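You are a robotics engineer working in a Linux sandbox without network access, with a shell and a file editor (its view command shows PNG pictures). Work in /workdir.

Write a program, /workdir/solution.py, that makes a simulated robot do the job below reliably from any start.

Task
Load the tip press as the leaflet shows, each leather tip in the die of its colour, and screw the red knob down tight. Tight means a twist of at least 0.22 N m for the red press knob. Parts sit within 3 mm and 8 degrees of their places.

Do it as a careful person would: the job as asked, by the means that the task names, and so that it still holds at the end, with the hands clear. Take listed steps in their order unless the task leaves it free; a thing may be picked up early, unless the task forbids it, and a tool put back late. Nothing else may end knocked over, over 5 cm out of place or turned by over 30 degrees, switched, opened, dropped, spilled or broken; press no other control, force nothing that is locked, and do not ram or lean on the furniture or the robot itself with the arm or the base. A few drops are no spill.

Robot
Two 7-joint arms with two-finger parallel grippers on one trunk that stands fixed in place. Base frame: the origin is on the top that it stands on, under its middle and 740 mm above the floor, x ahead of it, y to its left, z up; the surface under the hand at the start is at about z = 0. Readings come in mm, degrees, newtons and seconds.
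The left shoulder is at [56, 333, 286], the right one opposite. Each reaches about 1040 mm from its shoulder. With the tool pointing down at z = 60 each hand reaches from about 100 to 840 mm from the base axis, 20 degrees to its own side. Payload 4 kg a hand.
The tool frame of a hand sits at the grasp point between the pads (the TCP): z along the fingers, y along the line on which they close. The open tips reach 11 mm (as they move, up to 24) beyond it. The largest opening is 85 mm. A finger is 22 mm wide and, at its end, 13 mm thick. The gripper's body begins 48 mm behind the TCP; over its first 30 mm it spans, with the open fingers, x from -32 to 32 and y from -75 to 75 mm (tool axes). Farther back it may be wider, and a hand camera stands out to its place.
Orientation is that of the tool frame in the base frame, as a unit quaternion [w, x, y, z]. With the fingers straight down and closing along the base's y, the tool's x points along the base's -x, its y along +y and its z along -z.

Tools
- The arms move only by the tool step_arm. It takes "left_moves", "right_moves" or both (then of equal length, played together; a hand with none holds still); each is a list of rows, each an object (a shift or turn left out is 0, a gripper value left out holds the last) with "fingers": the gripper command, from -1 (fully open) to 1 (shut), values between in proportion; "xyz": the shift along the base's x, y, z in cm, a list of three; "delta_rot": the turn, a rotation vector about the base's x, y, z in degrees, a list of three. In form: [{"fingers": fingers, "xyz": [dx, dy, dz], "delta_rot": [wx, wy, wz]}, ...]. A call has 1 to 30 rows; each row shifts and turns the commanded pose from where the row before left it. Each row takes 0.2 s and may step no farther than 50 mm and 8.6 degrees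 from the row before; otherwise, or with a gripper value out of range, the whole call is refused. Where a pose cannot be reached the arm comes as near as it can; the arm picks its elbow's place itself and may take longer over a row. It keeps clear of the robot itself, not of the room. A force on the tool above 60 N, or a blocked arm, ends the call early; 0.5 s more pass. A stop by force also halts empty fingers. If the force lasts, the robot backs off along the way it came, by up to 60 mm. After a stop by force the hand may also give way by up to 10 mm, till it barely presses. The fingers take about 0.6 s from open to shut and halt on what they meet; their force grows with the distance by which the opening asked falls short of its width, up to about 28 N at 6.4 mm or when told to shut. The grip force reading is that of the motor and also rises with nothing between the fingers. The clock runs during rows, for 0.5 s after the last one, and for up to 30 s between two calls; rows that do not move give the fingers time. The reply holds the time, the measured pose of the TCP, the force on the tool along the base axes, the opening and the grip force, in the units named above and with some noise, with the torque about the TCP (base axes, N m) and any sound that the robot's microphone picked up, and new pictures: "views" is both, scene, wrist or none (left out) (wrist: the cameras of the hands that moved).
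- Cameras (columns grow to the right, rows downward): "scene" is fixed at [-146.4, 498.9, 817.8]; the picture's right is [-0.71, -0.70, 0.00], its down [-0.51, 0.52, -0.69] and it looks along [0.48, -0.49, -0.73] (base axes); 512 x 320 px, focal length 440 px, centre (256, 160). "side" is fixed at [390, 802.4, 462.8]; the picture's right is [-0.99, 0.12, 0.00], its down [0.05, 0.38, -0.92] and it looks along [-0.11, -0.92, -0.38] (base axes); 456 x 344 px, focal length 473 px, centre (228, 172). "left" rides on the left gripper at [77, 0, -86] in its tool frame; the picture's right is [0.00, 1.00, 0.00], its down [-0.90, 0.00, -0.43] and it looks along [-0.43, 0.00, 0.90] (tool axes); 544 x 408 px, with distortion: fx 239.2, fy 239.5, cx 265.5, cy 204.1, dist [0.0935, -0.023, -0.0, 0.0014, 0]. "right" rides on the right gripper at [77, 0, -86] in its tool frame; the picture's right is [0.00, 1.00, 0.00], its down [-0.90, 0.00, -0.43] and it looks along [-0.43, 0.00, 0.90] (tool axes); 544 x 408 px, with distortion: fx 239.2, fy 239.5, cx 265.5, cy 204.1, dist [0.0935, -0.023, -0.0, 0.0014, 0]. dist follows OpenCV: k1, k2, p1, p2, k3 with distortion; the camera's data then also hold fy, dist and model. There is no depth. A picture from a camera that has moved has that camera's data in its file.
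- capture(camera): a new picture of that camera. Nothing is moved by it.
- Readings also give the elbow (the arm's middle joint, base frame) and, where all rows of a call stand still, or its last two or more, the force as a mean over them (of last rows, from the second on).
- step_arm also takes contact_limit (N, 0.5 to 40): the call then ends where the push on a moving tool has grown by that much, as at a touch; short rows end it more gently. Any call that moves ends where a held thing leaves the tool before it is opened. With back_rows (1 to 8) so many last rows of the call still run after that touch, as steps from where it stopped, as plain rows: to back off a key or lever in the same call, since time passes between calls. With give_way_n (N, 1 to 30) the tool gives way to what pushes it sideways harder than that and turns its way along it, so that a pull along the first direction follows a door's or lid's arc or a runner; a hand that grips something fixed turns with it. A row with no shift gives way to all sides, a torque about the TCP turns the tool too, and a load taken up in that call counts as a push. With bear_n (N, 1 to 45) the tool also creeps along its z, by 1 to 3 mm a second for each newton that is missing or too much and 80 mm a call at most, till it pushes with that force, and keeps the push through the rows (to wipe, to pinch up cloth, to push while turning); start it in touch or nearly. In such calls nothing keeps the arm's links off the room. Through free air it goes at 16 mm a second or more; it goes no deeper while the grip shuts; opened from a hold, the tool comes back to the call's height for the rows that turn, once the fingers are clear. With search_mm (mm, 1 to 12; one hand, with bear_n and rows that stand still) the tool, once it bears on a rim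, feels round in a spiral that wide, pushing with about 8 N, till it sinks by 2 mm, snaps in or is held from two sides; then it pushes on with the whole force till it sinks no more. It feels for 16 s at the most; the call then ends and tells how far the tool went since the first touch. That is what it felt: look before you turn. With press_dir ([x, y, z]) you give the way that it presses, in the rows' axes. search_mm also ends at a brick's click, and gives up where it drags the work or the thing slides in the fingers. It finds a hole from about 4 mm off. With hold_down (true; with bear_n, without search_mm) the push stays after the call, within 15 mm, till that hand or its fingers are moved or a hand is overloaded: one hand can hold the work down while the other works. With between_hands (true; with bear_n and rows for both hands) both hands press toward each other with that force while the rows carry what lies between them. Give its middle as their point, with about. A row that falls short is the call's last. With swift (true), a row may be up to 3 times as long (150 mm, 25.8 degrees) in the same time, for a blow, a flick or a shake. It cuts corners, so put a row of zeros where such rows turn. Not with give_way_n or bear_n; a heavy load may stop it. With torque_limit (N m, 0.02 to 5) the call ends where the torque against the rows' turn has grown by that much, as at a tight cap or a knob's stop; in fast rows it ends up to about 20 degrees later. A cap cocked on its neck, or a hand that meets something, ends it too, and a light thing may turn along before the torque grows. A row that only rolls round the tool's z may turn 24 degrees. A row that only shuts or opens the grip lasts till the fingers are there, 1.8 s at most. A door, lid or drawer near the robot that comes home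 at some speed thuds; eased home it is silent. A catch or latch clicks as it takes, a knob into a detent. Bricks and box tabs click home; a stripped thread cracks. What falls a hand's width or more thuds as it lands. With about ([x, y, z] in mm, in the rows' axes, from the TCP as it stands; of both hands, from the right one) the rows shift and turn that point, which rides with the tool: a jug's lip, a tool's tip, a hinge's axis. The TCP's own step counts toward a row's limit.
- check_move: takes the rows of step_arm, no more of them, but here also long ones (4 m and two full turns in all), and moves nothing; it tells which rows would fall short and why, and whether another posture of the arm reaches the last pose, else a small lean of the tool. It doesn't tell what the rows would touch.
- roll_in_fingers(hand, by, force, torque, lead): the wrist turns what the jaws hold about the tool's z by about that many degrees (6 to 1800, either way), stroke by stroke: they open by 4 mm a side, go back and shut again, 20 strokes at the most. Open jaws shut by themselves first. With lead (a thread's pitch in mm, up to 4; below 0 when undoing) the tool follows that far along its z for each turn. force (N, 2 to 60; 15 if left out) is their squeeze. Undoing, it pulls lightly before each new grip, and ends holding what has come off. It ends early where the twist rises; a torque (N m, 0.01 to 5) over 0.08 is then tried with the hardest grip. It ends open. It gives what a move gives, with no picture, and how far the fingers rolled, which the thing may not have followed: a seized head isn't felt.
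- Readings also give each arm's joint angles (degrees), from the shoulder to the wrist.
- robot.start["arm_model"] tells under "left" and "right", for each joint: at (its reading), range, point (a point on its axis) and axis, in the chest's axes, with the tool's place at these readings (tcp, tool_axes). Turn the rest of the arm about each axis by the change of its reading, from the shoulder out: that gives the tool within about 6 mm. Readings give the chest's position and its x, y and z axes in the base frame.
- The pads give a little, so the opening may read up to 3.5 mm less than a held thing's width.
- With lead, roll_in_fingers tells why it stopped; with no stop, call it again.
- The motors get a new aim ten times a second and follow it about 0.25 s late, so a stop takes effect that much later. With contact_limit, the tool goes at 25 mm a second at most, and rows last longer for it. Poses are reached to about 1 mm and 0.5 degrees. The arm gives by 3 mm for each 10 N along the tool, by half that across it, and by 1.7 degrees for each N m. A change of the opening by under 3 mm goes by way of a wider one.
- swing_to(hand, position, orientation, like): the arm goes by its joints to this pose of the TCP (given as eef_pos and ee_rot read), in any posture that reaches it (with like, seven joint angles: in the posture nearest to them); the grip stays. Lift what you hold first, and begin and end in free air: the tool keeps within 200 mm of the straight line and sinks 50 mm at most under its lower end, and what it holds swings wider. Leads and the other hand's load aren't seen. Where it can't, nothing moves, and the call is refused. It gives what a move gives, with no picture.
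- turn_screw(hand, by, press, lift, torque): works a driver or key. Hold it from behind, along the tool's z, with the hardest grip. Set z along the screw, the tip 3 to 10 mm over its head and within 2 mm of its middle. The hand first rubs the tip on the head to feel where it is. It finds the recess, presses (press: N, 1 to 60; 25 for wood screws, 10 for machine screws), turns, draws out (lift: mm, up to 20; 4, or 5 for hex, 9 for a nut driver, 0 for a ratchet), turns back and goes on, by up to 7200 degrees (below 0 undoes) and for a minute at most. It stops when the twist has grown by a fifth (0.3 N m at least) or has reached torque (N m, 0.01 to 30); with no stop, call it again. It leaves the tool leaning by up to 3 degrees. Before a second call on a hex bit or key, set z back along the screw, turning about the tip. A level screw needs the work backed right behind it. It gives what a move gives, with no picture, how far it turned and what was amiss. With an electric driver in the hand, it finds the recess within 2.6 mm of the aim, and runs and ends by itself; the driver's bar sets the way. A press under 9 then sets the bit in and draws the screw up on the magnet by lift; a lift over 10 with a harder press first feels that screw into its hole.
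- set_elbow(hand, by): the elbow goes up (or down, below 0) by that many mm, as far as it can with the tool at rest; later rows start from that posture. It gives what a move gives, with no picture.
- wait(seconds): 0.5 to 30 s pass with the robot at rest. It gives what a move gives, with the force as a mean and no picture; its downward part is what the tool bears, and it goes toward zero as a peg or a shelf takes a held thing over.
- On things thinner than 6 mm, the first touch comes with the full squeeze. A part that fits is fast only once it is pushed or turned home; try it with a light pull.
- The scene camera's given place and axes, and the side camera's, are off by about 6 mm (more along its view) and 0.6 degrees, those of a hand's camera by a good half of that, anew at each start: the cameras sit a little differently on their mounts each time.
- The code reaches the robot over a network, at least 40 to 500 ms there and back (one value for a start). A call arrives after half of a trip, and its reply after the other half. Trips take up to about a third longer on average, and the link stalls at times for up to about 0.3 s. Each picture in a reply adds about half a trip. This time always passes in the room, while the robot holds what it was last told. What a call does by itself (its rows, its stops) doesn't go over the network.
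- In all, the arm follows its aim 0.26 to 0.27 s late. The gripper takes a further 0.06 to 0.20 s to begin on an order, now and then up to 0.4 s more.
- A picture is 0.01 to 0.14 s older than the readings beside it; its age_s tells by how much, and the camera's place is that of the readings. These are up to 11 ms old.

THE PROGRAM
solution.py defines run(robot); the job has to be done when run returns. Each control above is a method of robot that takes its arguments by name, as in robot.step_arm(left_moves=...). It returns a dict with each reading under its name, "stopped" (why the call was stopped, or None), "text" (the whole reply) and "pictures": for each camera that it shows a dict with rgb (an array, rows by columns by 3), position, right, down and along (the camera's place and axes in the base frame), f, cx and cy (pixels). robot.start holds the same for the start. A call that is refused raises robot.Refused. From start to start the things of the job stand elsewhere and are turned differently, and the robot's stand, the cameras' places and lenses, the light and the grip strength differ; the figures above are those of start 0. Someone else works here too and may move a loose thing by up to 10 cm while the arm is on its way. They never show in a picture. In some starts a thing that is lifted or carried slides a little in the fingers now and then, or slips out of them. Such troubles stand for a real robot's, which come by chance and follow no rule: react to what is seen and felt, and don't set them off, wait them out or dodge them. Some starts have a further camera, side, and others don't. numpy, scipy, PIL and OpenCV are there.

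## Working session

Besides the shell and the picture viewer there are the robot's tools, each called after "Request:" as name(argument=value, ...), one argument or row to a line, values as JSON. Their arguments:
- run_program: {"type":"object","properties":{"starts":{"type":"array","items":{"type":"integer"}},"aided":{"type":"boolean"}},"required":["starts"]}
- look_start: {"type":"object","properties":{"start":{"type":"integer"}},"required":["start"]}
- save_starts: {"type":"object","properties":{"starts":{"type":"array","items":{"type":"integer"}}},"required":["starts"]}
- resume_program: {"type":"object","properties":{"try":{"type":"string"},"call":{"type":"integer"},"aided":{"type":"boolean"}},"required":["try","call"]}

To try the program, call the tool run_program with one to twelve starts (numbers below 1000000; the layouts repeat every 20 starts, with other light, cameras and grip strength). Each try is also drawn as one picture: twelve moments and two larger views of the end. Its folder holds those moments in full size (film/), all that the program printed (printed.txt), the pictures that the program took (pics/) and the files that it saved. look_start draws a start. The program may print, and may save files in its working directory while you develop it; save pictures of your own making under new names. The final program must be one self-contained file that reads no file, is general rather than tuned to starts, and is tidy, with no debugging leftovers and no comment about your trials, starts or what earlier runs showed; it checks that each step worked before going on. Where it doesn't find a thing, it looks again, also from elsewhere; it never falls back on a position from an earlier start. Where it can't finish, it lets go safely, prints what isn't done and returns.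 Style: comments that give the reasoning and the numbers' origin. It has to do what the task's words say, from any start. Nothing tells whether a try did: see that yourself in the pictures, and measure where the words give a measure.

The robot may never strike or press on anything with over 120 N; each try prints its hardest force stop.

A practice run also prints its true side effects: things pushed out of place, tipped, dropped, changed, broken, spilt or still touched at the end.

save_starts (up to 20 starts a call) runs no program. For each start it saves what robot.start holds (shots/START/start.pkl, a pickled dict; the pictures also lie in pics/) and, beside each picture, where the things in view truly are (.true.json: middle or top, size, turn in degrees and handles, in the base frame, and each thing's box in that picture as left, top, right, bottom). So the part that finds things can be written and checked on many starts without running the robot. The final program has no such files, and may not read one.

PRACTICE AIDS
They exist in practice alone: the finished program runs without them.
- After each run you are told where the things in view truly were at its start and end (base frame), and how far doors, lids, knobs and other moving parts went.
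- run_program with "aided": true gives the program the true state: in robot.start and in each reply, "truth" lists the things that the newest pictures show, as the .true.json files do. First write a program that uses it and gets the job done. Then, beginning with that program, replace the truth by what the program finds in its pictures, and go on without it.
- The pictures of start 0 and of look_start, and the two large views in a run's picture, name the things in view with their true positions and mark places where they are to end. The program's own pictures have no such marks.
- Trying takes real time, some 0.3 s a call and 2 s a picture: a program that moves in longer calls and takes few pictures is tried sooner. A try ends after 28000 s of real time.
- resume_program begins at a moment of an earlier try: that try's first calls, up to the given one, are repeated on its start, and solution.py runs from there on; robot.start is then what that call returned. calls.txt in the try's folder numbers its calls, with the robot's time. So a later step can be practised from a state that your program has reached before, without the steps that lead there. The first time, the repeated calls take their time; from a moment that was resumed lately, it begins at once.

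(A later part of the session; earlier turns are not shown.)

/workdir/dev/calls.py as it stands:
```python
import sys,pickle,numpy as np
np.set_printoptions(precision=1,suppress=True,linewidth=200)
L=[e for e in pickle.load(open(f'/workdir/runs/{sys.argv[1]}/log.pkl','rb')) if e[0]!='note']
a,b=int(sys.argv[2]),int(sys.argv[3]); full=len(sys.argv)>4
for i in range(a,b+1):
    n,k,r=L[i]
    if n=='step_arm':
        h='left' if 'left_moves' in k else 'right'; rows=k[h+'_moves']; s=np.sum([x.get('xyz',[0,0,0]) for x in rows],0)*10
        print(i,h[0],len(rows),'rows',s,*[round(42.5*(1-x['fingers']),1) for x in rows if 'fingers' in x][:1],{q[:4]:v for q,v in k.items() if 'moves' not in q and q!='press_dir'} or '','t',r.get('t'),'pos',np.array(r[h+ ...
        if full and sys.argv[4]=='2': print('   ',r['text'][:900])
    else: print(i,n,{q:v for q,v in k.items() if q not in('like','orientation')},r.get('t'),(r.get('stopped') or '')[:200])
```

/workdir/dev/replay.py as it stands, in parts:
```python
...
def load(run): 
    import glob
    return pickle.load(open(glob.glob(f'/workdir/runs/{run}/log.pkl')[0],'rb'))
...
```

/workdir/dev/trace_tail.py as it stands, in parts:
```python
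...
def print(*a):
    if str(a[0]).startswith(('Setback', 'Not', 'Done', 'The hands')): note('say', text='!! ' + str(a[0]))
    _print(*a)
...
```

```bash
cd /workdir && python3 dev/calls.py 036_start242 244 330; ls runs/036_start242 runs/036_start242/film
```

```text
244 r 2 rows [-0.  -0.9 -0.3] {'cont': 4.0} t 551.2 pos [213.7 173.3  27.6] F [ 0.4  0.1 -0.9] w 28.4 J [ 62  50 -19  89  20  44  61] 
245 r 1 rows [0 0 0] 0.0  t 552.4 pos [213.7 173.3  27.6] F [-0.1  0.4  0.1] w 13.4 J [ 62  50 -19  89  20  44  61] 
246 r 6 rows [-0.3  0.2 45.2]  t 554.3 pos [213.  172.2  72.9] F [-0.2 -0.9  0.6] w 13.4 J [ 61  46 -21  87  19  51  62] 
247 check_move {'right_moves': [{'xyz': [0.0, 0.0, 0.0], 'delta_rot': [0.0, 0.0, 0.0]}, {'xyz': [0.0, 0.0, 1.9420000000000002], 'delta_rot': [0.0, 0.0, 0.0]}, {'xyz': [0.0, 0.0, 1.9420000000000002], 'delta_rot': [0.0, 0.0, 0.0]}, {'xyz': [0.0, 0.0, 1.9419999999999988], 'delta_rot': [0.0, 0.0, 0.0]}, {'xyz': [0.0, 0.0, 1.9420000000000015], 'delta_rot': [0.0, 0.0, 0.0]}, {'xyz': [0.0, 0.0, 1.9419999999999988], 'delta_rot': [0.0, 0.0, 0.0]}, {'xyz': [1.0657658880174352, -1.6056597072701493, -0.007240823637573612], 'delta_rot': [-0.2904231661768128, -0.2676036500729602, 2.3072330573824225]}, {'xyz': [1.0854872083203673, -1.7656163240631741, -0.0015926732221089423], 'delta_rot': [-0.2899352884147178, -0.21274569113132213, 2.3331489968808863]}, {'xyz': [0.9611570363430417, -1.7003615233902338, 0.0039131247609759615], 'delta_rot': [-0.24288314236737393, -0.13581345720684498, 2.0714894854746397]}, {'xyz': [0.8988051675850925, -1.7390539360873505, 0.008370942487118782], 'delta_rot': [-0.2056112438524184, -0.07941190433505946, 1.9636524523024377]}, {'xyz': [0.8820843140774087, -1.8915499661065596, 0.012547732160595616], 'delta_rot': [-0.16899466452649184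, -0.029065041548383547, 1.980699080411806]}, {'xyz': [0.7482781191043386, -1.8013406530869076, 0.013590855604780927], 'delta_rot': [-0.10361397533975056, 0.01819540465606168, 1.7550577961462037]}, {'xyz': [0.6661814202770359, -1.8218926810573968, 0.01356149428347635], 'delta_rot': [-0.0441226245893667, 0.05509876579785117, 1.6613975402303087]}, {'xyz': [0.6143273515389183, -1.9582735132407656, 0.012201791516025651], 'delta_rot': [0.024426275368871705, 0.09117303510807676, 1.6744402163966057]}, {'xyz': [0.5097543714238896, -1.9650542796062402, 0.007321098140761251], 'delta_rot': [0.10316568961707055, 0.1155791996012043, 1.5794449703477758]}, {'xyz': [0.40084109898843395, -1.9626188108954061, -0.0002791035334382741], 'delta_rot': [0.1856266632213247, 0.130504089012783, 1.4904466812782489]}, {'xyz': [0.2886077687971863, -1.9506315172392328, -0.010645239829290176], 'delta_rot': [0.27045147745210313, 0.13587106938015808, 1.4073827509570458]}, {'xyz': [0.174093312686108, -1.9288436016545654, -0.023748149428632813], 'delta_rot': [0.35630825422606077, 0.13175834779554818, 1.3301368451668407]}, {'xyz': [0.054636211796395176, -1.42634605772678, -0.028001049302690716], 'delta_rot': [0.3234756715445158, 0.09060828937384924, 0.9503110509797109]}, {'xyz': [0.0, 0.0, 0.0], 'delta_rot': [-3.821003324788271e-14, -3.8514421574383506e-14, -9.526237185527785e-15]}, {'xyz': [0.0, 0.0, -1.9607307362136766], 'delta_rot': [-2.2535790791098697e-18, -6.145178543670455e-18, -1.3512501576627976e-16]}, {'xyz': [0.0, 0.0, -1.9607307362136766], 'delta_rot': [0.0, 0.0, 0.0]}, {'xyz': [0.0, 0.0, -1.9607307362136794], 'delta_rot': [0.0, 0.0, 0.0]}, {'xyz': [0.0, 0.0, 0.0], 'delta_rot': [0.0, 0.0, 0.0]}]} None 
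248 r 25 rows [  83.5 -235.2   38.3]  t 560.4 pos [296.8 -62.3 110. ] F [ 0.1 -0.1  0.6] w 13.4 J [ 29  26 -26 119  19  39 105] 
249 capture {'camera': 'right'} None 
250 r 11 rows [ -1.4  -1.5 -39. ] {'cont': 3} t 563.5 pos [295.9 -63.5  71.2] F [ 1.  -0.1  0.1] w 13.4 J [ 32  31 -23 122  23  31 101] 
251 r 1 rows [0 0 0] 22.4  t 564.7 pos [296.  -63.3  71.3] F [0.1 0.4 0.6] w 22.4 J [ 32  31 -23 122  23  31 101] 
252 r 3 rows [ 0.  0. 30.]  t 566.0 pos [296.2 -62.9 101.2] F [-1.   0.6  0. ] w 22.4 J [ 29  27 -26 120  20  37 103] 
253 r 4 rows [ 0.  0. 30.] {'cont': 15} t 568.0 pos [296.3 -62.9 131.4] F [-0.2  0.6  0.7] w 22.9 J [ 27  24 -29 118  18  42 106] 
254 r 1 rows [0 0 0] 0.0  t 569.3 pos [296.2 -62.9 131.2] F [-0.2  0.7  0.1] w 0.0 J [ 27  24 -29 118  18  42 106] 
255 check_move {'right_moves': [{'xyz': [0.0, 0.0, 0.0], 'delta_rot': [0.0, 0.0, 0.0]}, {'xyz': [0.0, 0.0, 0.0], 'delta_rot': [0.0, 0.0, 0.0]}, {'xyz': [1.3446430833375245, -1.274998394756114, 0.5232081512912317], 'delta_rot': [-0.48580402928794275, -0.3209244795971944, -2.5739064252496116]}, {'xyz': [1.2589773209627935, -1.3327837776302687, 0.5365977516939381], 'delta_rot': [-0.468220333842202, -0.27777058533651533, -2.5773373401039317]}, {'xyz': [1.1711334879274886, -1.3848686831828971, 0.5491374980535852], 'delta_rot': [-0.44766265806685046, -0.23690395077268944, -2.5799731263251897]}, {'xyz': [2.228118625001963, -3.1518249325395957, 1.2289092343084433], 'delta_rot': [-0.8875703290664267, -0.3843747333937194, -5.59496047818248]}, {'xyz': [1.021146076482296, -1.7667049716725245, 0.6816782719420189], 'delta_rot': [-0.42331887681568653, -0.14247344478897253, -3.013271579044253]}, {'xyz': [0.7747059625424015, -1.5441217599392474, 0.5942379494752515], 'delta_rot': [-0.3293824815273417, -0.09064105079590175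, -2.581762212041568]}, {'xyz': [0.7862502560216115, -1.8283194142505295, 0.7038730498108123], 'delta_rot': [-0.34284652236967833, -0.07331396494190526, -3.0096001935597534]}, {'xyz': [0.6599451773626128, -1.8488407457095406, 0.7142501126435377], 'delta_rot': [-0.2959438186809451, -0.043338440337151556, -3.0056174113378624]}, {'xyz': [0.4658143392162174, -1.5945210594977595, 0.6196883353813064], 'delta_rot': [-0.21487501958422314, -0.01733953623523447, -2.5719984477692663]}, {'xyz': [0.4282344679539449, -1.8642922777739757, 0.7308185610123814], 'delta_rot': [-0.2042256439614884, -0.0017657913071659778, -2.9944463333505995]}, {'xyz': [0.3060324637620283, -1.8608863279743075, 0.7383824755900633], 'delta_rot': [-0.15326521688930256, 0.012873597762040268, -2.986389070878705]}, {'xyz': [0.18628983829410686, -1.8496579178951493, 0.7450645863804425], 'delta_rot': [-0.1018448920448801, 0.022048758184080385, -2.97690273833208]}, {'xyz': [0.0694772080500627, -1.8309424095017732, 0.7509175099279901], 'delta_rot': [-0.05046202745413422, 0.02577880149810811, -2.965993120146612]}, {'xyz': [-0.22831639407133367, -3.827787328215879, 1.6252689470325776], 'delta_rot': [0.06202795445425285, 0.04454845247430673, -6.312397951964899]}, {'xyz': [-0.2739905278267031, -1.727506930463767, 0.7644824095000047], 'delta_rot': [0.10535633306257458, 0.0029829612751761754, -2.9225801773958104]}, {'xyz': [-0.37450552095984335, -1.6818036721108172, 0.7674338291777361], 'delta_rot': [0.1514705451636457, -0.01473753107905713, -2.9059314449591125]}, {'xyz': [-0.5450064185099052, -1.8591022414111478, 0.8799377955556793], 'delta_rot': [0.22647762619684075, -0.0444992625995189, -3.298978196333473]}, {'xyz': [-0.6626772857808192, -1.7847901062941331, 0.882234202595049], 'delta_rot': [0.2792526078291753, -0.08038587338260153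, -3.273575563361426]}, {'xyz': [-0.6702825751308523, -1.4953927576594481, 0.7732591176743882], 'delta_rot': [0.2837379651762293, -0.10462971334943166, -2.842074703961196]}, {'xyz': [-0.8622143744214327, -1.6277707246744852, 0.8846051354758402], 'delta_rot': [0.364468525951168, -0.16366643328416103, -3.2209698580534094]}, {'xyz': [-0.9569575782494553, -1.535913702628818, 0.8849436676457003], 'delta_rot': [0.4015426310669321, -0.21552394589315838, -3.1903916992671757]}, {'xyz': [-1.0433773250321052, -1.439308017336708, 0.8847016432743544], 'delta_rot': [0.4321615423760302, -0.27172422794647, -3.158161057201223]}, {'xyz': [-1.121385198469153, -1.3386235203991248, 0.8839200713634454], 'delta_rot': [0.4559206151272048, -0.331572070839481, -3.1243638862704834]}, {'xyz': [-2.6033757895504435, -2.495395447455047, 1.8734615138822277], 'delta_rot': [1.0168914401291043, -0.9151874105550926, -6.520147040435891]}, {'xyz': [-0.9786793189130037, -0.7638428790269416, 0.6589881793119957], 'delta_rot': [0.36231092796066605, -0.3941998263012394, -2.260914569623961]}, {'xyz': [0.0, 0.0, 0.0], 'delta_rot': [-4.159614330508275e-16, -8.59468663825022e-15, 1.144585559240612e-14]}, {'xyz': [0.0, 0.0, 0.0], 'delta_rot': [8.827812596100317e-32, -1.3241718894150476e-31, 2.118675023064076e-30]}, {'xyz': [0.0, 0.0, 0.0], 'delta_rot': [0.0, 0.0, 0.0]}]} None 
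256 r 30 rows [   3.8 -447.1  208.8]  t 576.4 pos [ 300.4 -510.3  339.7] F [0.6 0.1 0. ] w 0.0 J [-31  -1   6 102   0  80 127] 
257 r 4 rows [0. 0. 0.]  t 577.8 pos [ 300.2 -509.8  339.7] F [ 0.5 -0.8  0.5] w 0.0 J [-31  -1   6 102   0  80 127] 
258 check_move {'left_moves': [{'xyz': [0.0, 0.0, 0.0], 'delta_rot': [0.0, 0.0, 0.0]}, {'xyz': [0.0, 0.0, 0.0], 'delta_rot': [0.0, 0.0, 0.0]}, {'xyz': [2.889542634395866, -2.167174637501671, -1.0579911711376155], 'delta_rot': [0.30579588014489595, 0.17169303336350472, -8.487959519173648]}, {'xyz': [1.462006129610677, -1.3465005106920613, -0.5878770609119612], 'delta_rot': [0.15025271896950235, 0.07656990974401856, -4.574821757816816]}, {'xyz': [1.3837304264928094, -1.4668665157255987, -0.6003284062321654], 'delta_rot': [0.1395066434931527, 0.06671761889078613, -4.577372073317399]}, {'xyz': [2.3302397352755917, -3.025785561132909, -1.147134042597969], 'delta_rot': [0.22908014807945554, 0.10119678292642346, -8.506240285576586]}, {'xyz': [0.95762031578343, -1.5200620281231694, -0.5432286990438172], 'delta_rot': [0.0917623581571729, 0.03872521935345658, -3.9277587786661607]}, {'xyz': [0.8757956350891731, -1.5921263568678854, -0.5517088333705373], 'delta_rot': [0.08273947621398875, 0.03457990925975524, -3.928551006320937]}, {'xyz': [1.5935362881690651, -3.673745304071457, -1.223650619783831], 'delta_rot': [0.14781910475381752, 0.0637823517883295, -8.513402070624812]}, {'xyz': [0.585243576430446, -1.78745180812179, -0.5774260389945767], 'delta_rot': [0.053440307211177616, 0.02630975074661779, -3.929431993004797]}, {'xyz': [0.48467498765551226, -1.8376326860883523, -0.5851696999511035], 'delta_rot': [0.044117213787612825, 0.025232145721663785, -3.9291992522476824]}, {'xyz': [0.653442565895574, -3.8015396203959257, -1.1928055265115574],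 'delta_rot': [0.06046111942627666, 0.049829745980283766, -7.856728229714511]}, {'xyz': [0.16260884461163982, -1.9511755723622968, -0.6072411418693804], 'delta_rot': [0.01656855492080384, 0.026349318693779576, -3.9270420019645993]}, {'xyz': [0.04939214005212307, -1.645186888636576, -0.5113555693140256], 'delta_rot': [0.007002231161393694, 0.023309221446687577, -3.271626555653393]}, {'xyz': [-0.20810013391191545, -3.99478782356928, -1.246230721001649], 'delta_rot': [-0.007774455397495262, 0.06306637729117269, -7.847668017903738]}, {'xyz': [-0.2798101480964192, -2.0084173560386462, -0.6327496537699261], 'delta_rot': [-0.016281988615325652, 0.036895058904031386, -3.921131182826864]}, {'xyz': [-0.8208708533300524, -3.671076263962095, -1.1757966788640772], 'delta_rot': [-0.05019122388608721, 0.07915371451967712, -7.183069461798864]}, {'xyz': [-0.5051254673834137, -1.6540544868532208, -0.540885060862928], 'delta_rot': [-0.03089776746621293, 0.041902650480049417, -3.2622834641302334]}, {'xyz': [-0.7146904201124414, -1.9646005581625332, -0.654109037589717], 'delta_rot': [-0.043348154463406424, 0.05572649891802114, -3.912210070572433]}, {'xyz': [-1.6147591631481533, -3.521139763786789, -1.2127485503079043], 'delta_rot': [-0.09593448108070585, 0.11919068490509659, -7.164474372141223]}, {'xyz': [-0.8622439279184618, -1.5561659163923083, -0.5567189840310164], 'delta_rot': [-0.04981946013183019, 0.06228896522924338, -3.2528789080911937]}, {'xyz': [-0.9407965492694871, -1.5226349322710035, -0.5599397259610157], 'delta_rot': [-0.05333326923126603, 0.06769434885108803, -3.250378689278528]}, {'xyz': [-2.3388688331668677, -3.211749671286293, -1.2424967806022154], 'delta_rot': [-0.1283438503385871, 0.16906403558021846, -7.1413746601698405]}, {'xyz': [-1.18146760227645, -1.3882493468008594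, -0.5692772715455646], 'delta_rot': [-0.06236550943865758, 0.08661258079218793, -3.24148483355117]}, {'xyz': [-1.2525656636880058, -1.338078725246086, -0.5718878270770176], 'delta_rot': [-0.06445533608918448, 0.09296929115251572, -3.2384283550227115]}, {'xyz': [-2.9942213247513507, -2.7489847581870603, -1.2666095709696408], 'delta_rot': [-0.14760960663668124, 0.22771797377865075, -7.113134976656371]}, {'xyz': [-1.463575625993343, -1.1530770869308598, -0.5792394668256634], 'delta_rot': [-0.06863710061898763, 0.11443559089792393, -3.227770163757719]}, {'xyz': [-0.3000226404791363, -0.22291932328971314, -0.1160904517577535], 'delta_rot': [-0.01379303869432538, 0.023722999043896065, -0.6451259476015704]}, {'xyz': [0.0, 0.0, 0.0], 'delta_rot': [3.209230125972879e-15, -1.9866318609681774e-15, -1.5322844124819925e-14]}, {'xyz': [0.0, 0.0, 0.0], 'delta_rot': [0.0, 0.0, 0.0]}]} None 
259 l 30 rows [  62.5 -474.9 -164.4]  t 584.6 pos [362.7  35.1 175.3] F [-0.1  0.8 -0.5] w 84.8 J [ 25  27 -28 102  16  56 139] 
260 l 11 rows [-83.  -82.9 -36.7]  t 587.5 pos [279.  -47.7 138.9] F [-0.5  0.3  1.2] w 84.8 J [ 38  33 -32 102  21  52 140] 
261 set_elbow {'hand': 'left', 'by': 200} 588.6 
262 capture {'camera': 'left'} None 
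263 check_move {'left_moves': [{'xyz': [0.0, 0.0, 0.0], 'delta_rot': [0.0, 0.0, 0.0]}, {'xyz': [0.0, 0.0, 0.0], 'delta_rot': [0.0, 0.0, 0.0]}, {'xyz': [-0.019466943286960258, -0.1657523971052207, -0.45441395487380587], 'delta_rot': [0.799179570996947, -0.5185003463029244, 5.68200032548009]}, {'xyz': [-0.014924823606543213, -0.1771783391752976, -0.4686255678904274], 'delta_rot': [0.7924551262127018, -0.704317543247365, 6.071561316849516]}, {'xyz': [-0.008048536442657905, -0.16607128422522593, -0.41853304696337973], 'delta_rot': [0.6717573729338533, -0.7951218581459151, 5.649348750971527]}, {'xyz': [-0.002061702321344683, -0.17998010392274183, -0.4262466740614855], 'delta_rot': [0.6371991600601751, -0.9974277752084979, 6.031751040443307]}, {'xyz': [0.00485872613508036, -0.18352417057898834, -0.4012656424666815], 'delta_rot': [0.5422260780225727, -1.1454961849035736, 6.007151676035834]}, {'xyz': [0.010765071450776986, -0.17584494602863643, -0.3501617116704594], 'delta_rot': [0.4117948745428819, -1.2000154825322773, 5.581885444156721]}, {'xyz': [0.018038084928844, -0.194806482876195, -0.34716547735703784], 'delta_rot': [0.3305777365966787, -1.4221428512598078, 5.951245438868657]}, {'xyz': [0.02441589121013408, -0.20305352462169424, -0.3162459242652062], 'delta_rot': [0.20684526623102026, -1.5590949030259478, 5.9177642456690815]}, {'xyz': [0.028063410733051342, -0.19845630961210858, -0.26554740117059905], 'delta_rot': [0.07318587407449251, -1.5744731485050982, 5.490107757412526]}, {'xyz': [0.03502119751476016, -0.2238353783602264, -0.25098762483848985], 'delta_rot': [-0.059103249230430074, -1.8092183693219928, 5.843633498660737]}, {'xyz': [0.03922313487935867, -0.23710820273450112, -0.21449814353570673], 'delta_rot': [-0.2100307047985238, -1.9298677663636559, 5.800193848349396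]}, {'xyz': [0.042272585764260386, -0.2520835406913221, -0.17622128586561275], 'delta_rot': [-0.3696959063739241, -2.0438004477827527, 5.7531250280433905]}, {'xyz': [0.04100095930610905, -0.2502562043618809, -0.12841965959253657], 'delta_rot': [-0.49639760061249766, -2.004095382144415, 5.323761783670555]}, {'xyz': [0.026540775214397173, -0.1691409397257317, -0.06352902141946828], 'delta_rot': [-0.39918233507026335, -1.3349339878379658, 3.3974435804039302]}, {'xyz': [0.0, 0.0, 0.0], 'delta_rot': [-9.589910098864688e-13, -1.0366572720733805e-12, -1.0093715506840295e-13]}, {'xyz': [0.0, 0.0, 0.0], 'delta_rot': [-8.193604054516119e-16, -1.207477534264927e-15, 1.5498603349687383e-15]}, {'xyz': [0.0, 0.0, 0.0], 'delta_rot': [0.0, 0.0, 0.0]}]} None 
< truncated lines 21-68 >
...093454131, 0.039012322366744456], 'delta_rot': [-0.03946272392301882, -0.04164146505512886, -6.090441174526711]}, {'xyz': [-0.18083334493685185, 0.5009930359250092, 0.036774727227629], 'delta_rot': [-0.023563456667644575, -0.12199795280760746, -5.800839948419471]}, {'xyz': [-0.23724461370449604, 0.5399767810031676, 0.038154904297331885], 'delta_rot': [-0.016513201833880303, -0.21520370596673716, -6.118561638970139]}, {'xyz': [-0.28612894470026334, 0.5533171820205262, 0.03741536536504668], 'delta_rot': [-0.014917781867393322, -0.30411281581429517, -6.127922724205049]}, {'xyz': [-0.3177005607388509, 0.5384223968335526, 0.0347880203658633], 'delta_rot': [-0.01919856043835242, -0.37101234852502635, -5.827069819512344]}, {'xyz': [-0.03606199919836399, 0.05741745933511453, 0.003618917716408987], 'delta_rot': [-0.0026278361904501957, -0.04368388297578174, -0.6135667393044848]}, {'xyz': [0.0, 0.0, 0.0], 'delta_rot': [-4.3024293722124055e-11, -1.6475422918501417e-10, 3.8983333626559253e-11]}, {'xyz': [0.0, 0.0, 0.0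], 'delta_rot': [-1.0247556790823993e-16, -1.0287594280036535e-16, -6.060301677889187e-16]}, {'xyz': [0.0, 0.0, 0.0], 'delta_rot': [0.0, 0.0, 0.0]}]} None 
312 l 17 rows [-12.6  50.8   3.7]  t 772.7 pos [219.  -30.4 132.2] F [ 0.4  0.2 -0.3] w 85.0 J [ 66  22 -12 121  31  34  98] 
313 capture {'camera': 'left'} None 
314 r 1 rows [0 0 0] 0.0  t 794.9 pos [ 300.3 -509.7  339.7] F [ 0.5 -0.5 -1. ] w 0.0 J [-31  -1   6 102   0  80 127] 
315 check_move {'left_moves': [{'xyz': [0.0, 0.0, 0.0], 'delta_rot': [0.0, 0.0, 0.0]}, {'xyz': [0.0, 0.0, 0.0], 'delta_rot': [0.0, 0.0, 0.0]}, {'xyz': [3.347461268215852, 1.7555207041709309, 0.9192730882597686], 'delta_rot': [0.4735602992344295, -0.3678985308260006, 5.573640949142503]}, {'xyz': [1.4056539821594782, 0.8838443688910889, 0.40986992646164994], 'delta_rot': [0.21431466773397276, -0.1121382893906525, 2.4702380595991507]}, {'xyz': [1.680464847535643, 1.1870558460479348, 0.5131439233360879], 'delta_rot': [0.2666323677994033, -0.09630856978509308, 3.0808146552762388]}, {'xyz': [3.089212442891488, 2.6210431222697688, 1.0280246080547273], 'delta_rot': [0.5127823997342777, -0.050119870455926016, 6.134969528100729]}, {'xyz': [1.401558505171596, 1.4192940594135763, 0.5144602042238973], 'delta_rot': [0.23617020749667833, 0.04294258708104951, 3.052518638601166]}, {'xyz': [1.0499545205633467, 1.180842939044379, 0.41162729857891805], 'delta_rot': [0.17568660974112923, 0.06527412313619328, 2.4340212840401874]}, {'xyz': [2.340409617333404, 3.1020840187768934, 1.028855276930426], 'delta_rot': [0.37544169920890974, 0.27569216615560543, 6.050795719403661]}, {'xyz': [1.2057667155857927, 1.9449920606507534, 0.6169447760150348], 'delta_rot': [0.17117244355226904, 0.23461612524427009, 3.604927037506636]}, {'xyz': [0.8900912583946251, 1.6574756252895113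, 0.5138319146147466], 'delta_rot': [0.10700090565685746, 0.2304623880563804, 2.988152964269332]}, {'xyz': [1.4679453198535612, 3.3849065175616575, 1.0268431669849805], 'delta_rot': [0.10629493248733647, 0.5426603065900627, 5.9292184949867215]}, {'xyz': [0.5793967741477672, 1.713636487822643, 0.5130617734166123], 'delta_rot': [-0.005924062760691177, 0.3037086399968721, 2.939551884386567]}, {'xyz': [0.5617423394486764, 2.0628056548414406, 0.6154609841315335], 'delta_rot': [-0.06212589390377457, 0.3861305519285122, 3.503900912046563]}, {'xyz': [0.6624237081104581, 3.7661872891923593, 1.1282355393252517], 'delta_rot': [-0.2764321332135019, 0.7476923237476711, 6.352755135697891]}, {'xyz': [0.16866065765697158, 2.0277527407362923, 0.6157055595985697], 'delta_rot': [-0.24201684304908738, 0.4146859557331066, 3.4242431535988453]}, {'xyz': [-0.023127308524095724, 3.632549626250358, 1.1303544749754906], 'delta_rot': [-0.611429141946101, 0.7457475464026249, 6.197564369953931]}, {'xyz': [-0.18322834892315426, 1.9205528764286783, 0.6179274073608013], 'delta_rot': [-0.4231350683561962, 0.38404528670553373, 3.3348626074619285]}, {'xyz': [-0.2955161278758737, 1.8685140685140482, 0.6192933236025624], 'delta_rot': [-0.4841054078795554, 0.35945323485671077, 3.301192238625261]}, {'xyz': [-0.9006905809861735, 3.55670894540811, 1.2440153155779001], 'delta_rot': [-1.140562457529385, 0.6198947650645684, 6.4969844478944925]}, {'xyz': [-0.6980005080072431, 1.9505801299778966, 0.7298965810028278], 'delta_rot': [-0.7607557462106788, 0.2825518045428628, 3.7229684729662518]}, {'xyz': [-0.6887111382894716, 1.5927595407657065, 0.6286189858409671], 'delta_rot': [-0.7014199867088384, 0.18764753556051528, 3.1504727484052366]}, {'xyz': [-1.889638837906034, 3.413898529110321, 1.47947554668944], 'delta_rot':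 [-1.785224891262543, 0.21588883393903863, 7.199863262364458]}, {'xyz': [-1.0714929576245253, 1.5411219699035883, 0.7473724964353607], 'delta_rot': [-0.9493439593690169, -0.022994042792665842, 3.5191569279446604]}, {'xyz': [-1.141324732917451, 1.4274053384819638, 0.7530737179439029], 'delta_rot': [-0.9740848076269994, -0.11634274776620242, 3.4638062494464963]}, {'xyz': [-2.450370445312507, 2.509615847791264, 1.5247925062787147], 'delta_rot': [-1.9807508497721091, -0.5245737438934154, 6.7575901122111945]}, {'xyz': [-1.4760594071227728, 1.2273855999360421, 0.8832314438467904], 'delta_rot': [-1.1194121468690152, -0.47861139003975334, 3.7590753025478945]}, {'xyz': [-0.9425815635793583, 0.6914660927227942, 0.556610160513037], 'delta_rot': [-0.6854103799843383, -0.3648593029009418, 2.311113516533631]}, {'xyz': [0.0, 0.0, 0.0], 'delta_rot': [9.578935609923104e-15, 1.2384827455616076e-14, -3.3997945181542186e-14]}, {'xyz': [0.0, 0.0, 0.0], 'delta_rot': [0.0, 0.0, 0.0]}]} None 
316 l 30 rows [161.6 449.9 155.6]  t 801.7 pos [380.2 419.7 288. ] F [ 0.1  0.8 -0.2] w 85.0 J [  8   3  19 107   6  68 122] 
317 l 11 rows [-80.7  90.5  52.1]  t 804.5 pos [299.5 510.7 339.9] F [-0.9 -0.3  0.4] w 85.0 J [ -5  -2  31 103   1  79 126] 
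318 set_elbow {'hand': 'left', 'by': 200} 805.5 
319 swing_to {'hand': 'left', 'position': [300.0, 510.0, 340.0]} 807.9 
320 check_move {'right_moves': [{'xyz': [0.0, 0.0, 0.0], 'delta_rot': [0.0, 0.0, 0.0]}, {'xyz': [0.0, 0.0, 0.0], 'delta_rot': [0.0, 0.0, 0.0]}, {'xyz': [1.334275655875922, 1.1533091235898951, -0.5553066968845712], 'delta_rot': [0.9450143647395863, 1.226045060840204, -2.052464669033013]}, {'xyz': [2.628754443956461, 2.779420122042359, -1.2600864652727353], 'delta_rot': [1.5013145269742585, 3.0089850213460507, -4.392882793837526]}, {'xyz': [1.1045044954606964, 1.4317019577131531, -0.6198714884954484], 'delta_rot': [0.4409461435131656, 1.560949807782321, -2.037579166891211]}, {'xyz': [1.1557968277779878, 1.7325740970370247, -0.7324207975454555], 'delta_rot': [0.28820711764817064, 1.8833882741792567, -2.3148144232448664]}, {'xyz': [0.9114153032287902, 1.5940540727584391, -0.6612978286509303], 'delta_rot': [0.05685187648058552, 1.7210304286671778, -2.0094931664305267]}, {'xyz': [0.8123029949629654, 1.6605540460052566, -0.6798018979569178], 'delta_rot': [-0.13085823350844636, 1.7753428023101885, -1.9913753383102533]}, {'xyz': [0.7080243277770932, 1.7205306837670662, -0.6977365621688477], 'delta_rot': [-0.3227332734072671, 1.81621469339465, -1.9700594117187136]}, {'xyz': [1.0848575714725883, 3.5928512048446235, -1.4468556544377749], 'delta_rot': [-1.233842331673044, 3.6965757445735035, -3.866476004145707]}, {'xyz': [0.3689098360316564, 1.8573308917128089, -0.747840452113661], 'delta_rot': [-0.914142742151379, 1.8559213204421279, -1.8868949078024206]}, {'xyz': [0.22074986374626065, 1.616243094703242, -0.653273760788403], 'delta_rot': [-0.9421507320774156, 1.5796482096642628, -1.5901701106399264]}, {'xyz': [0.14385542947836144, 1.9066304409910912, -0.7758465112765152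], 'delta_rot': [-1.28383170897944, 1.8171405466532458, -1.8209776384469194]}, {'xyz': [0.019474034332415614, 1.921220606100934, -0.7899072281031863], 'delta_rot': [-1.4813797043410488, 1.7761693066039808, -1.7809270735551357]}, {'xyz': [-0.10636427850560608, 1.9271929562417653, -0.803227149839796], 'delta_rot': [-1.6766506552197846, 1.7212694893397873, -1.7376997588734224]}, {'xyz': [-0.5337514469981783, 3.5649858569756048, -1.52444022768656], 'delta_rot': [-3.6198465614736524, 3.001563403389243, -3.1047542304768325]}, {'xyz': [-0.39367206967453966, 1.626437036412267, -0.7168100841797298], 'delta_rot': [-1.886486770618679, 1.2831129615688806, -1.371856439795693]}, {'xyz': [-0.5759307017284983, 1.8721755025902496, -0.845910092254502], 'delta_rot': [-2.3666014442990293, 1.3991735339176752, -1.5495850026953837]}, {'xyz': [-0.7000263285321922, 1.8364726050255313, -0.8555024649922359], 'delta_rot': [-2.5388416227770016, 1.2821212966585427, -1.4916111835073316]}, {'xyz': [-0.6971217637209293, 1.5390667141243768, -0.7402930207146483], 'delta_rot': [-2.307731045520987, 0.9967834465774285, -1.2298795186257048]}, {'xyz': [-0.9240919031868884, 1.7470598566171076, -0.8711042497622913], 'delta_rot': [-2.8386219183907384, 1.0331750569094007, -1.3758504112270535]}, {'xyz': [-1.8518915307290513, 2.850136784450329, -1.5095771616998035], 'delta_rot': [-5.207321817007757, 1.414419123402225, -2.2048339242483657]}, {'xyz': [-1.2292970752605583, 1.564462370910735, -0.8886243703235494], 'delta_rot': [-3.2210439381437306, 0.6021123265729273, -1.1881197635078737]}, {'xyz': [-1.136402607959377, 1.2760573989581245, -0.7655708380666738], 'delta_rot': [-2.8583493293432936, 0.37593059097107057, -0.958921831315465]}, {'xyz': [-1.4173618529871874, 1.4064799392172334, -0.8969370194074628], 'delta_rot':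 [-3.4384302112291985, 0.2672164758172994, -1.0473490168904724]}, {'xyz': [-1.2889676645134898, 1.1300018715754923, -0.7714062284711588], 'delta_rot': [-3.027816787097358, 0.07678326556745245, -0.8340684120909805]}, {'xyz': [-1.3529921645123353, 1.0558569816318417, -0.7732273810554829], 'delta_rot': [-3.094111031382708, -0.06859047624196785, -0.7736798693046284]}, {'xyz': [-0.6991374815320228, 0.4988919413307116, -0.38712436785165777], 'delta_rot': [-1.5695325534072462, -0.08994624601185272, -0.3634085574643672]}, {'xyz': [0.0, 0.0, -1.5063538513677428], 'delta_rot': [5.222902145655478e-16, -1.3735277953051472e-15, -2.80494551868599e-17]}, {'xyz': [0.0, 0.0, 0.0], 'delta_rot': [0.0, 0.0, 0.0]}]} None 
321 r 30 rows [  -3.6  453.1 -208.1]  t 814.8 pos [295.5 -57.  131.4] F [-0.3 -0.9  0.4] w 0.0 J [40 50 -2 80 -9 92 -6] 
322 r 6 rows [-20.5  15.5 -26.7]  t 816.6 pos [276.7 -41.4 105.3] F [0.9 1.3 2.2] w 0.0 J [ 44  53  -1  80 -10  91 -11] 
323 capture {'camera': 'right'} None 
324 r 3 rows [ -0.    0.3 -15.4]  t 818.1 pos [277.4 -41.2  89.5] F [3.1 0.4 0.7] w 0.0 J [ 44  55  -1  79  -9  90 -11] 
325 r 7 rows [ -0.7   0.1 -22.6] {'cont': 4.0} t 819.2 pos [277.4 -41.5  85.2] F [ 2.8  0.3 -1.7] w 0.0 J [ 44  55  -1  80  -9  89 -11]  the force on the tool changed
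326 r 5 rows [ 0.  0. 30.] {'cont': 15} t 821.2 pos [275.3 -41.1 116.3] F [ 0.2 -0.2  0.2] w 0.0 J [ 44  52  -1  79  -9  92 -11] 
327 swing_to {'hand': 'left', 'position': [300.0, 510.0, 340.0]} 823.3 
328 check_move {'right_moves': [{'xyz': [0.0, 0.0, 0.0], 'delta_rot': [0.0, 0.0, 0.0]}, {'xyz': [0.0, 0.0, 0.0], 'delta_rot': [0.0, 0.0, 0.0]}, {'xyz': [-0.36795078504190426, 0.13712928779941008, 0.002954224667446681], 'delta_rot': [3.7273562882137066, -0.9390558647892877, 4.0931829436283955]}, {'xyz': [-0.3809891896535362, 0.13425168319570205, 0.02431180735805043], 'delta_rot': [3.933480557005725, -1.003885498066437, 4.612352844139661]}, {'xyz': [-0.36534688005008886, 0.12199343248173378, 0.047268186070841975], 'delta_rot': [3.8193962714811236, -0.9981836083857454, 4.7883882784518566]}, {'xyz': [-0.32596261974404683, 0.10380731062235142, 0.06474569727841555], 'delta_rot': [3.420401175776783, -0.9239864234469374, 4.567802041184678]}, {'xyz': [-0.3177420504562519, 0.09705045624516018, 0.08556289350666475], 'delta_rot': [3.3166048401330666, -0.9334058755716812, 4.701459524059782]}, {'xyz': [-0.338051969448739, 0.0991234213812966, 0.11664306699014589], 'delta_rot': [3.473595405869869, -1.0298631578661028, 5.23456342178085]}, {'xyz': [-0.3093396962665224, 0.08714753044208905, 0.13005676156833063], 'delta_rot': [3.094953936866695, -0.9761059363370117, 4.953198738428593]}, {'xyz': [-0.30968750035301296, 0.08383872565148068, 0.15167782793922271], 'delta_rot': [2.987639625730582, -1.007840136631596, 5.060770324412669]}, {'xyz': [-0.3129520741295721, 0.0810899515450462, 0.17329443547226475], 'delta_rot': [2.8808223507512283, -1.046865064677656, 5.159495967217723]}, {'xyz': [-0.31915091556636244, 0.0786173955454494, 0.19478101742677295], 'delta_rot': [2.775305106879983, -1.0931044146816586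, 5.249228784667354]}, {'xyz': [-0.3282717197929543, 0.0761349025002513, 0.2160156124040796], 'delta_rot': [2.671883281127869, -1.1464210634135008, 5.329846404363956]}, {'xyz': [-0.3113889750318123, 0.06736181874076622, 0.21635456625164692], 'delta_rot': [2.3608729278853096, -1.1037539538705974, 4.948585318326622]}, {'xyz': [-0.3537427791260825, 0.07030740647469927, 0.25558521463748035], 'delta_rot': [2.482355673463808, -1.2676224371175946, 5.458546832653632]}, {'xyz': [-0.3710394804790809, 0.06617371283465942, 0.2754300909549272], 'delta_rot': [2.3894449730874583, -1.3402359116009774, 5.512103934505253]}, {'xyz': [-0.39092814094775574, 0.060933376754865876, 0.29459069666810367], 'delta_rot': [2.3015729643028013, -1.4188165799310368, 5.556295143842117]}, {'xyz': [-0.37790838343967154, 0.050087416608953814, 0.286208224279514], 'delta_rot': [2.0375505656385915, -1.3744648994270294, 5.124018723855014]}, {'xyz': [-0.21467063275512716, 0.024544320064813618, 0.16238691515015374], 'delta_rot': [1.084226758980609, -0.7811184944238646, 2.8045366763701796]}, {'xyz': [0.0, 0.0, 0.0], 'delta_rot': [2.13119868144743e-14, 2.0877319578905804e-14, -4.344718493004686e-15]}, {'xyz': [0.0, 0.0, 0.0], 'delta_rot': [-8.827812596100317e-31, -1.2358937634540444e-30, -1.5902773407317592e-15]}, {'xyz': [0.0, 0.0, 0.0], 'delta_rot': [0.0, 0.0, 0.0]}]} None 
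329 r 23 rows [-57.   14.4  27. ]  t 828.7 pos [218.1 -26.9 143.3] F [ 0.5  0.3 -0.6] w 0.0 J [ 42  21 -26 119  13  44  44] 
330 r 1 rows [0 0 0] 85.0  t 830.1 pos [218.1 -26.9 143.2] F [-0.5 -0.2  0.7] w 85.3 J [ 42  21 -26 119  13  44  44] 
runs/036_start242:
calls.txt
film
film.png
log.pkl
pics
printed.txt
solution.py

runs/036_start242/film:
00_0s.png
01_53s.png
02_106s.png
03_220s.png
04_370s.png
05_585s.png
06_958s.png
07_1213s.png
08_1518s.png
09_1886s.png
10_2326s.png
11_2823s.png
```

```bash
cd /workdir && cat dev/calls.py; python3 dev/calls.py 036_start242 264 300 | grep -v check_move | cut -c1-200; cat > /tmp/tr.py <<'E'
import pickle,sys,numpy as np
L=pickle.load(open(f'runs/{sys.argv[1]}/log.pkl','rb'))
print(type(L), len(L), type(L[0]), [type(x) for x in L[1]])
E
python3 /tmp/tr.py 036_start242; cat dev/log_tail.py
```

```text
import sys,pickle,numpy as np
np.set_printoptions(precision=1,suppress=True,linewidth=200)
L=[e for e in pickle.load(open(f'/workdir/runs/{sys.argv[1]}/log.pkl','rb')) if e[0]!='note']
a,b=int(sys.argv[2]),int(sys.argv[3]); full=len(sys.argv)>4
for i in range(a,b+1):
    n,k,r=L[i]
    if n=='step_arm':
        h='left' if 'left_moves' in k else 'right'; rows=k[h+'_moves']; s=np.sum([x.get('xyz',[0,0,0]) for x in rows],0)*10
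        print(i,h[0],len(rows),'rows',s,*[round(42.5*(1-x['fingers']),1) for x in rows if 'fingers' in x][:1],{q[:4]:v for q,v in k.items() if 'moves' not in q and q!='press_dir'} or '','t',r.get('t'),'pos',np.array(r[h+'_eef_pos']),'F',np.array(r[h+'_ft_force']),'w',r[h+'_gripper_width'],'J',np.round(r[h+'_joint angles']).astype(int),(r.get('stopped') or '')[(0 if full else 30):200 if full else 60])
        if full and sys.argv[4]=='2': print('   ',r['text'][:900])
    else: print(i,n,{q:v for q,v in k.items() if q not in('like','orientation')},r.get('t'),(r.get('stopped') or '')[:200])
264 l 20 rows [  2.3 -27.8 -42.8]  t 594.0 pos [282.  -75.9  95.9] F [ 0.  -0.6  0. ] w 84.8 J [75 38  6 97 14 51 62] 
265 capture {'camera': 'left'} None 
267 l 11 rows [ 3.7 -6.5 42.5]  t 607.4 pos [285.6 -81.9 138.4] F [-0.6 -0.5 -0.6] w 84.8 J [63 32  2 96 -2 52 60] 
268 capture {'camera': 'left'} None 
270 l 20 rows [ -7.7  26.3 -43.1]  t 612.8 pos [277.6 -55.9  95.2] F [-0.4 -0.4  0.3] w 84.8 J [ 63  30  -7 116  31  28 105] 
271 capture {'camera': 'left'} None 
272 l 1 rows [0 0 0] 0.0  t 637.9 pos [275.4 -60.9  95.9] F [-2.6 -7.6  0.1] w 7.5 J [ 64  30  -7 115  31  28 104] 
274 l 16 rows [32.8 -1.5  8.4]  t 642.8 pos [310.6 -57.3 103.9] F [ -0.4  -0.5 -16.6] w 7.5 J [ 45  36 -18  99  15  48 139] 
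275 capture {'camera': 'left'} None 
276 l 5 rows [ 0.  0. 30.] {'cont': 15} t 645.0 pos [310.4 -58.  134.1] F [ -0.5  -0.5 -16.7] w 7.5 J [ 45  34 -19  97  14  52 140] 
278 l 10 rows [-55.6  10.2  48.8]  t 648.1 pos [254.6 -47.6 183.5] F [ -0.2   0.1 -16.5] w 7.5 J [ 48  25 -20 101  10  56 129] 
279 l 1 rows [0 0 0] 85.0  t 650.3 pos [254.7 -47.6 182.7] F [ 0.1 -0.6  0.4] w 85.4 J [ 48  25 -20 101  10  56 129] 
280 capture {'camera': 'left'} None 
282 l 30 rows [ 53.2 -33.6 -87.5]  t 657.6 pos [308.2 -80.1  95.3] F [ 0.  -0.3  0.4] w 85.4 J [ 69  47  19  80 -13  71  12] 
283 capture {'camera': 'left'} None 
285 l 20 rows [-77.2  -0.2  33.3]  t 685.6 pos [230.6 -80.7 128.9] F [ 0.2 -0.4 -0.7] w 85.4 J [79 34  4 97 14 56 56] 
286 capture {'camera': 'left'} None 
288 l 17 rows [-11.6  51.3   3.4]  t 690.6 pos [219.6 -29.2 131.8] F [ 0.   0.3 -0.8] w 85.4 J [ 68  21 -10 121  30  33  99] 
289 capture {'camera': 'left'} None 
290 l 1 rows [0 0 0] 28.0  t 715.4 pos [219.6 -29.1 131.7] F [ 0.1 -0.6  0.5] w 28.0 J [ 68  21 -10 121  30  33  99] 
292 l 9 rows [ -2.  -15.3 -33.4]  t 718.1 pos [217.6 -44.4  98.7] F [-0.7 -0.9 -0.2] w 28.0 J [ 66  28  -9 115  20  35  99] 
293 capture {'camera': 'left'} None 
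294 l 3 rows [  0.6   0.4 -15.4]  t 719.5 pos [217.6 -44.3  82.9] F [ 0.5 -0.1  0.7] w 28.0 J [ 65  30  -9 116  22  32 100] 
295 l 7 rows [  0.6   0.3 -22.6] {'cont': 4.0} t 721.6 pos [218.5 -43.8  60. ] F [ 0.3 -1.1  0.2] w 28.0 J [ 66  33  -8 118  24  28  98] 
296 l 3 rows [-0.3 -0.2 -3.7] {'cont': 4.0} t 722.8 pos [217.8 -43.5  57. ] F [-0.4 -0.2  0.4] w 28.0 J [ 67  34  -7 118  25  28  98] 
297 l 4 rows [ 0.4 -0.5 -3.7] {'cont': 4.0} t 724.3 pos [218.  -44.   53.1] F [0.6 0.3 0.1] w 28.0 J [ 67  34  -7 118  25  26  98] 
298 l 1 rows [0 0 0] 0.0  t 725.3 pos [217.9 -44.3  53.1] F [-1.3 -0.6  1.3] w 24.7 J [ 67  34  -7 118  25  26  98] 
299 l 1 rows [0 0 0] 28.0  t 726.7 pos [217.9 -44.3  53. ] F [ 0.2 -0.6  0.4] w 27.8 J [ 67  34  -7 118  25  26  98] 
300 l 5 rows [ 0.  0. 30.] {'cont': 15} t 728.8 pos [217.9 -44.5  83.2] F [-0.7  0.1  0.7] w 27.8 J [ 65  30 -10 116  23  32 100] 
<class 'list'> 1131 <class 'tuple'> [<class 'str'>, <class 'dict'>, <class 'dict'>]

# ---- dev only
import pickle, time, traceback
np.set_printoptions(precision=1, suppress=True, linewidth=200)
LOG = []
class Proxy:
    def __init__(s, robot):
        s.r = robot; s.start = robot.start; s.Refused = robot.Refused
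        LOG.append(('start', {}, s.pack(robot.start)))
    def pack(s, r):
        r = dict(r)
        if r.get('pictures'):
            r['pictures'] = {k: {**p, 'rgb': cv2.imencode('.png', p['rgb'])[1]} for k, p in r['pictures'].items()}
        return r
    def __getattr__(s, name):
        def call(**k):
            try: r = getattr(s.r, name)(**k)
            except s.Refused as e:
                LOG.append((name, k, {'refused': str(e)})); raise
            LOG.append((name, k, s.pack(r))); return r
        return call
def note(tag, **k): LOG.append(('note', {'tag': tag, **k}, {}))
def logged(fn, robot):
    try: fn(Proxy(robot))
    except Exception: print(traceback.format_exc()[-1500:])
    finally: pickle.dump(LOG, open('log.pkl', 'wb'))
```

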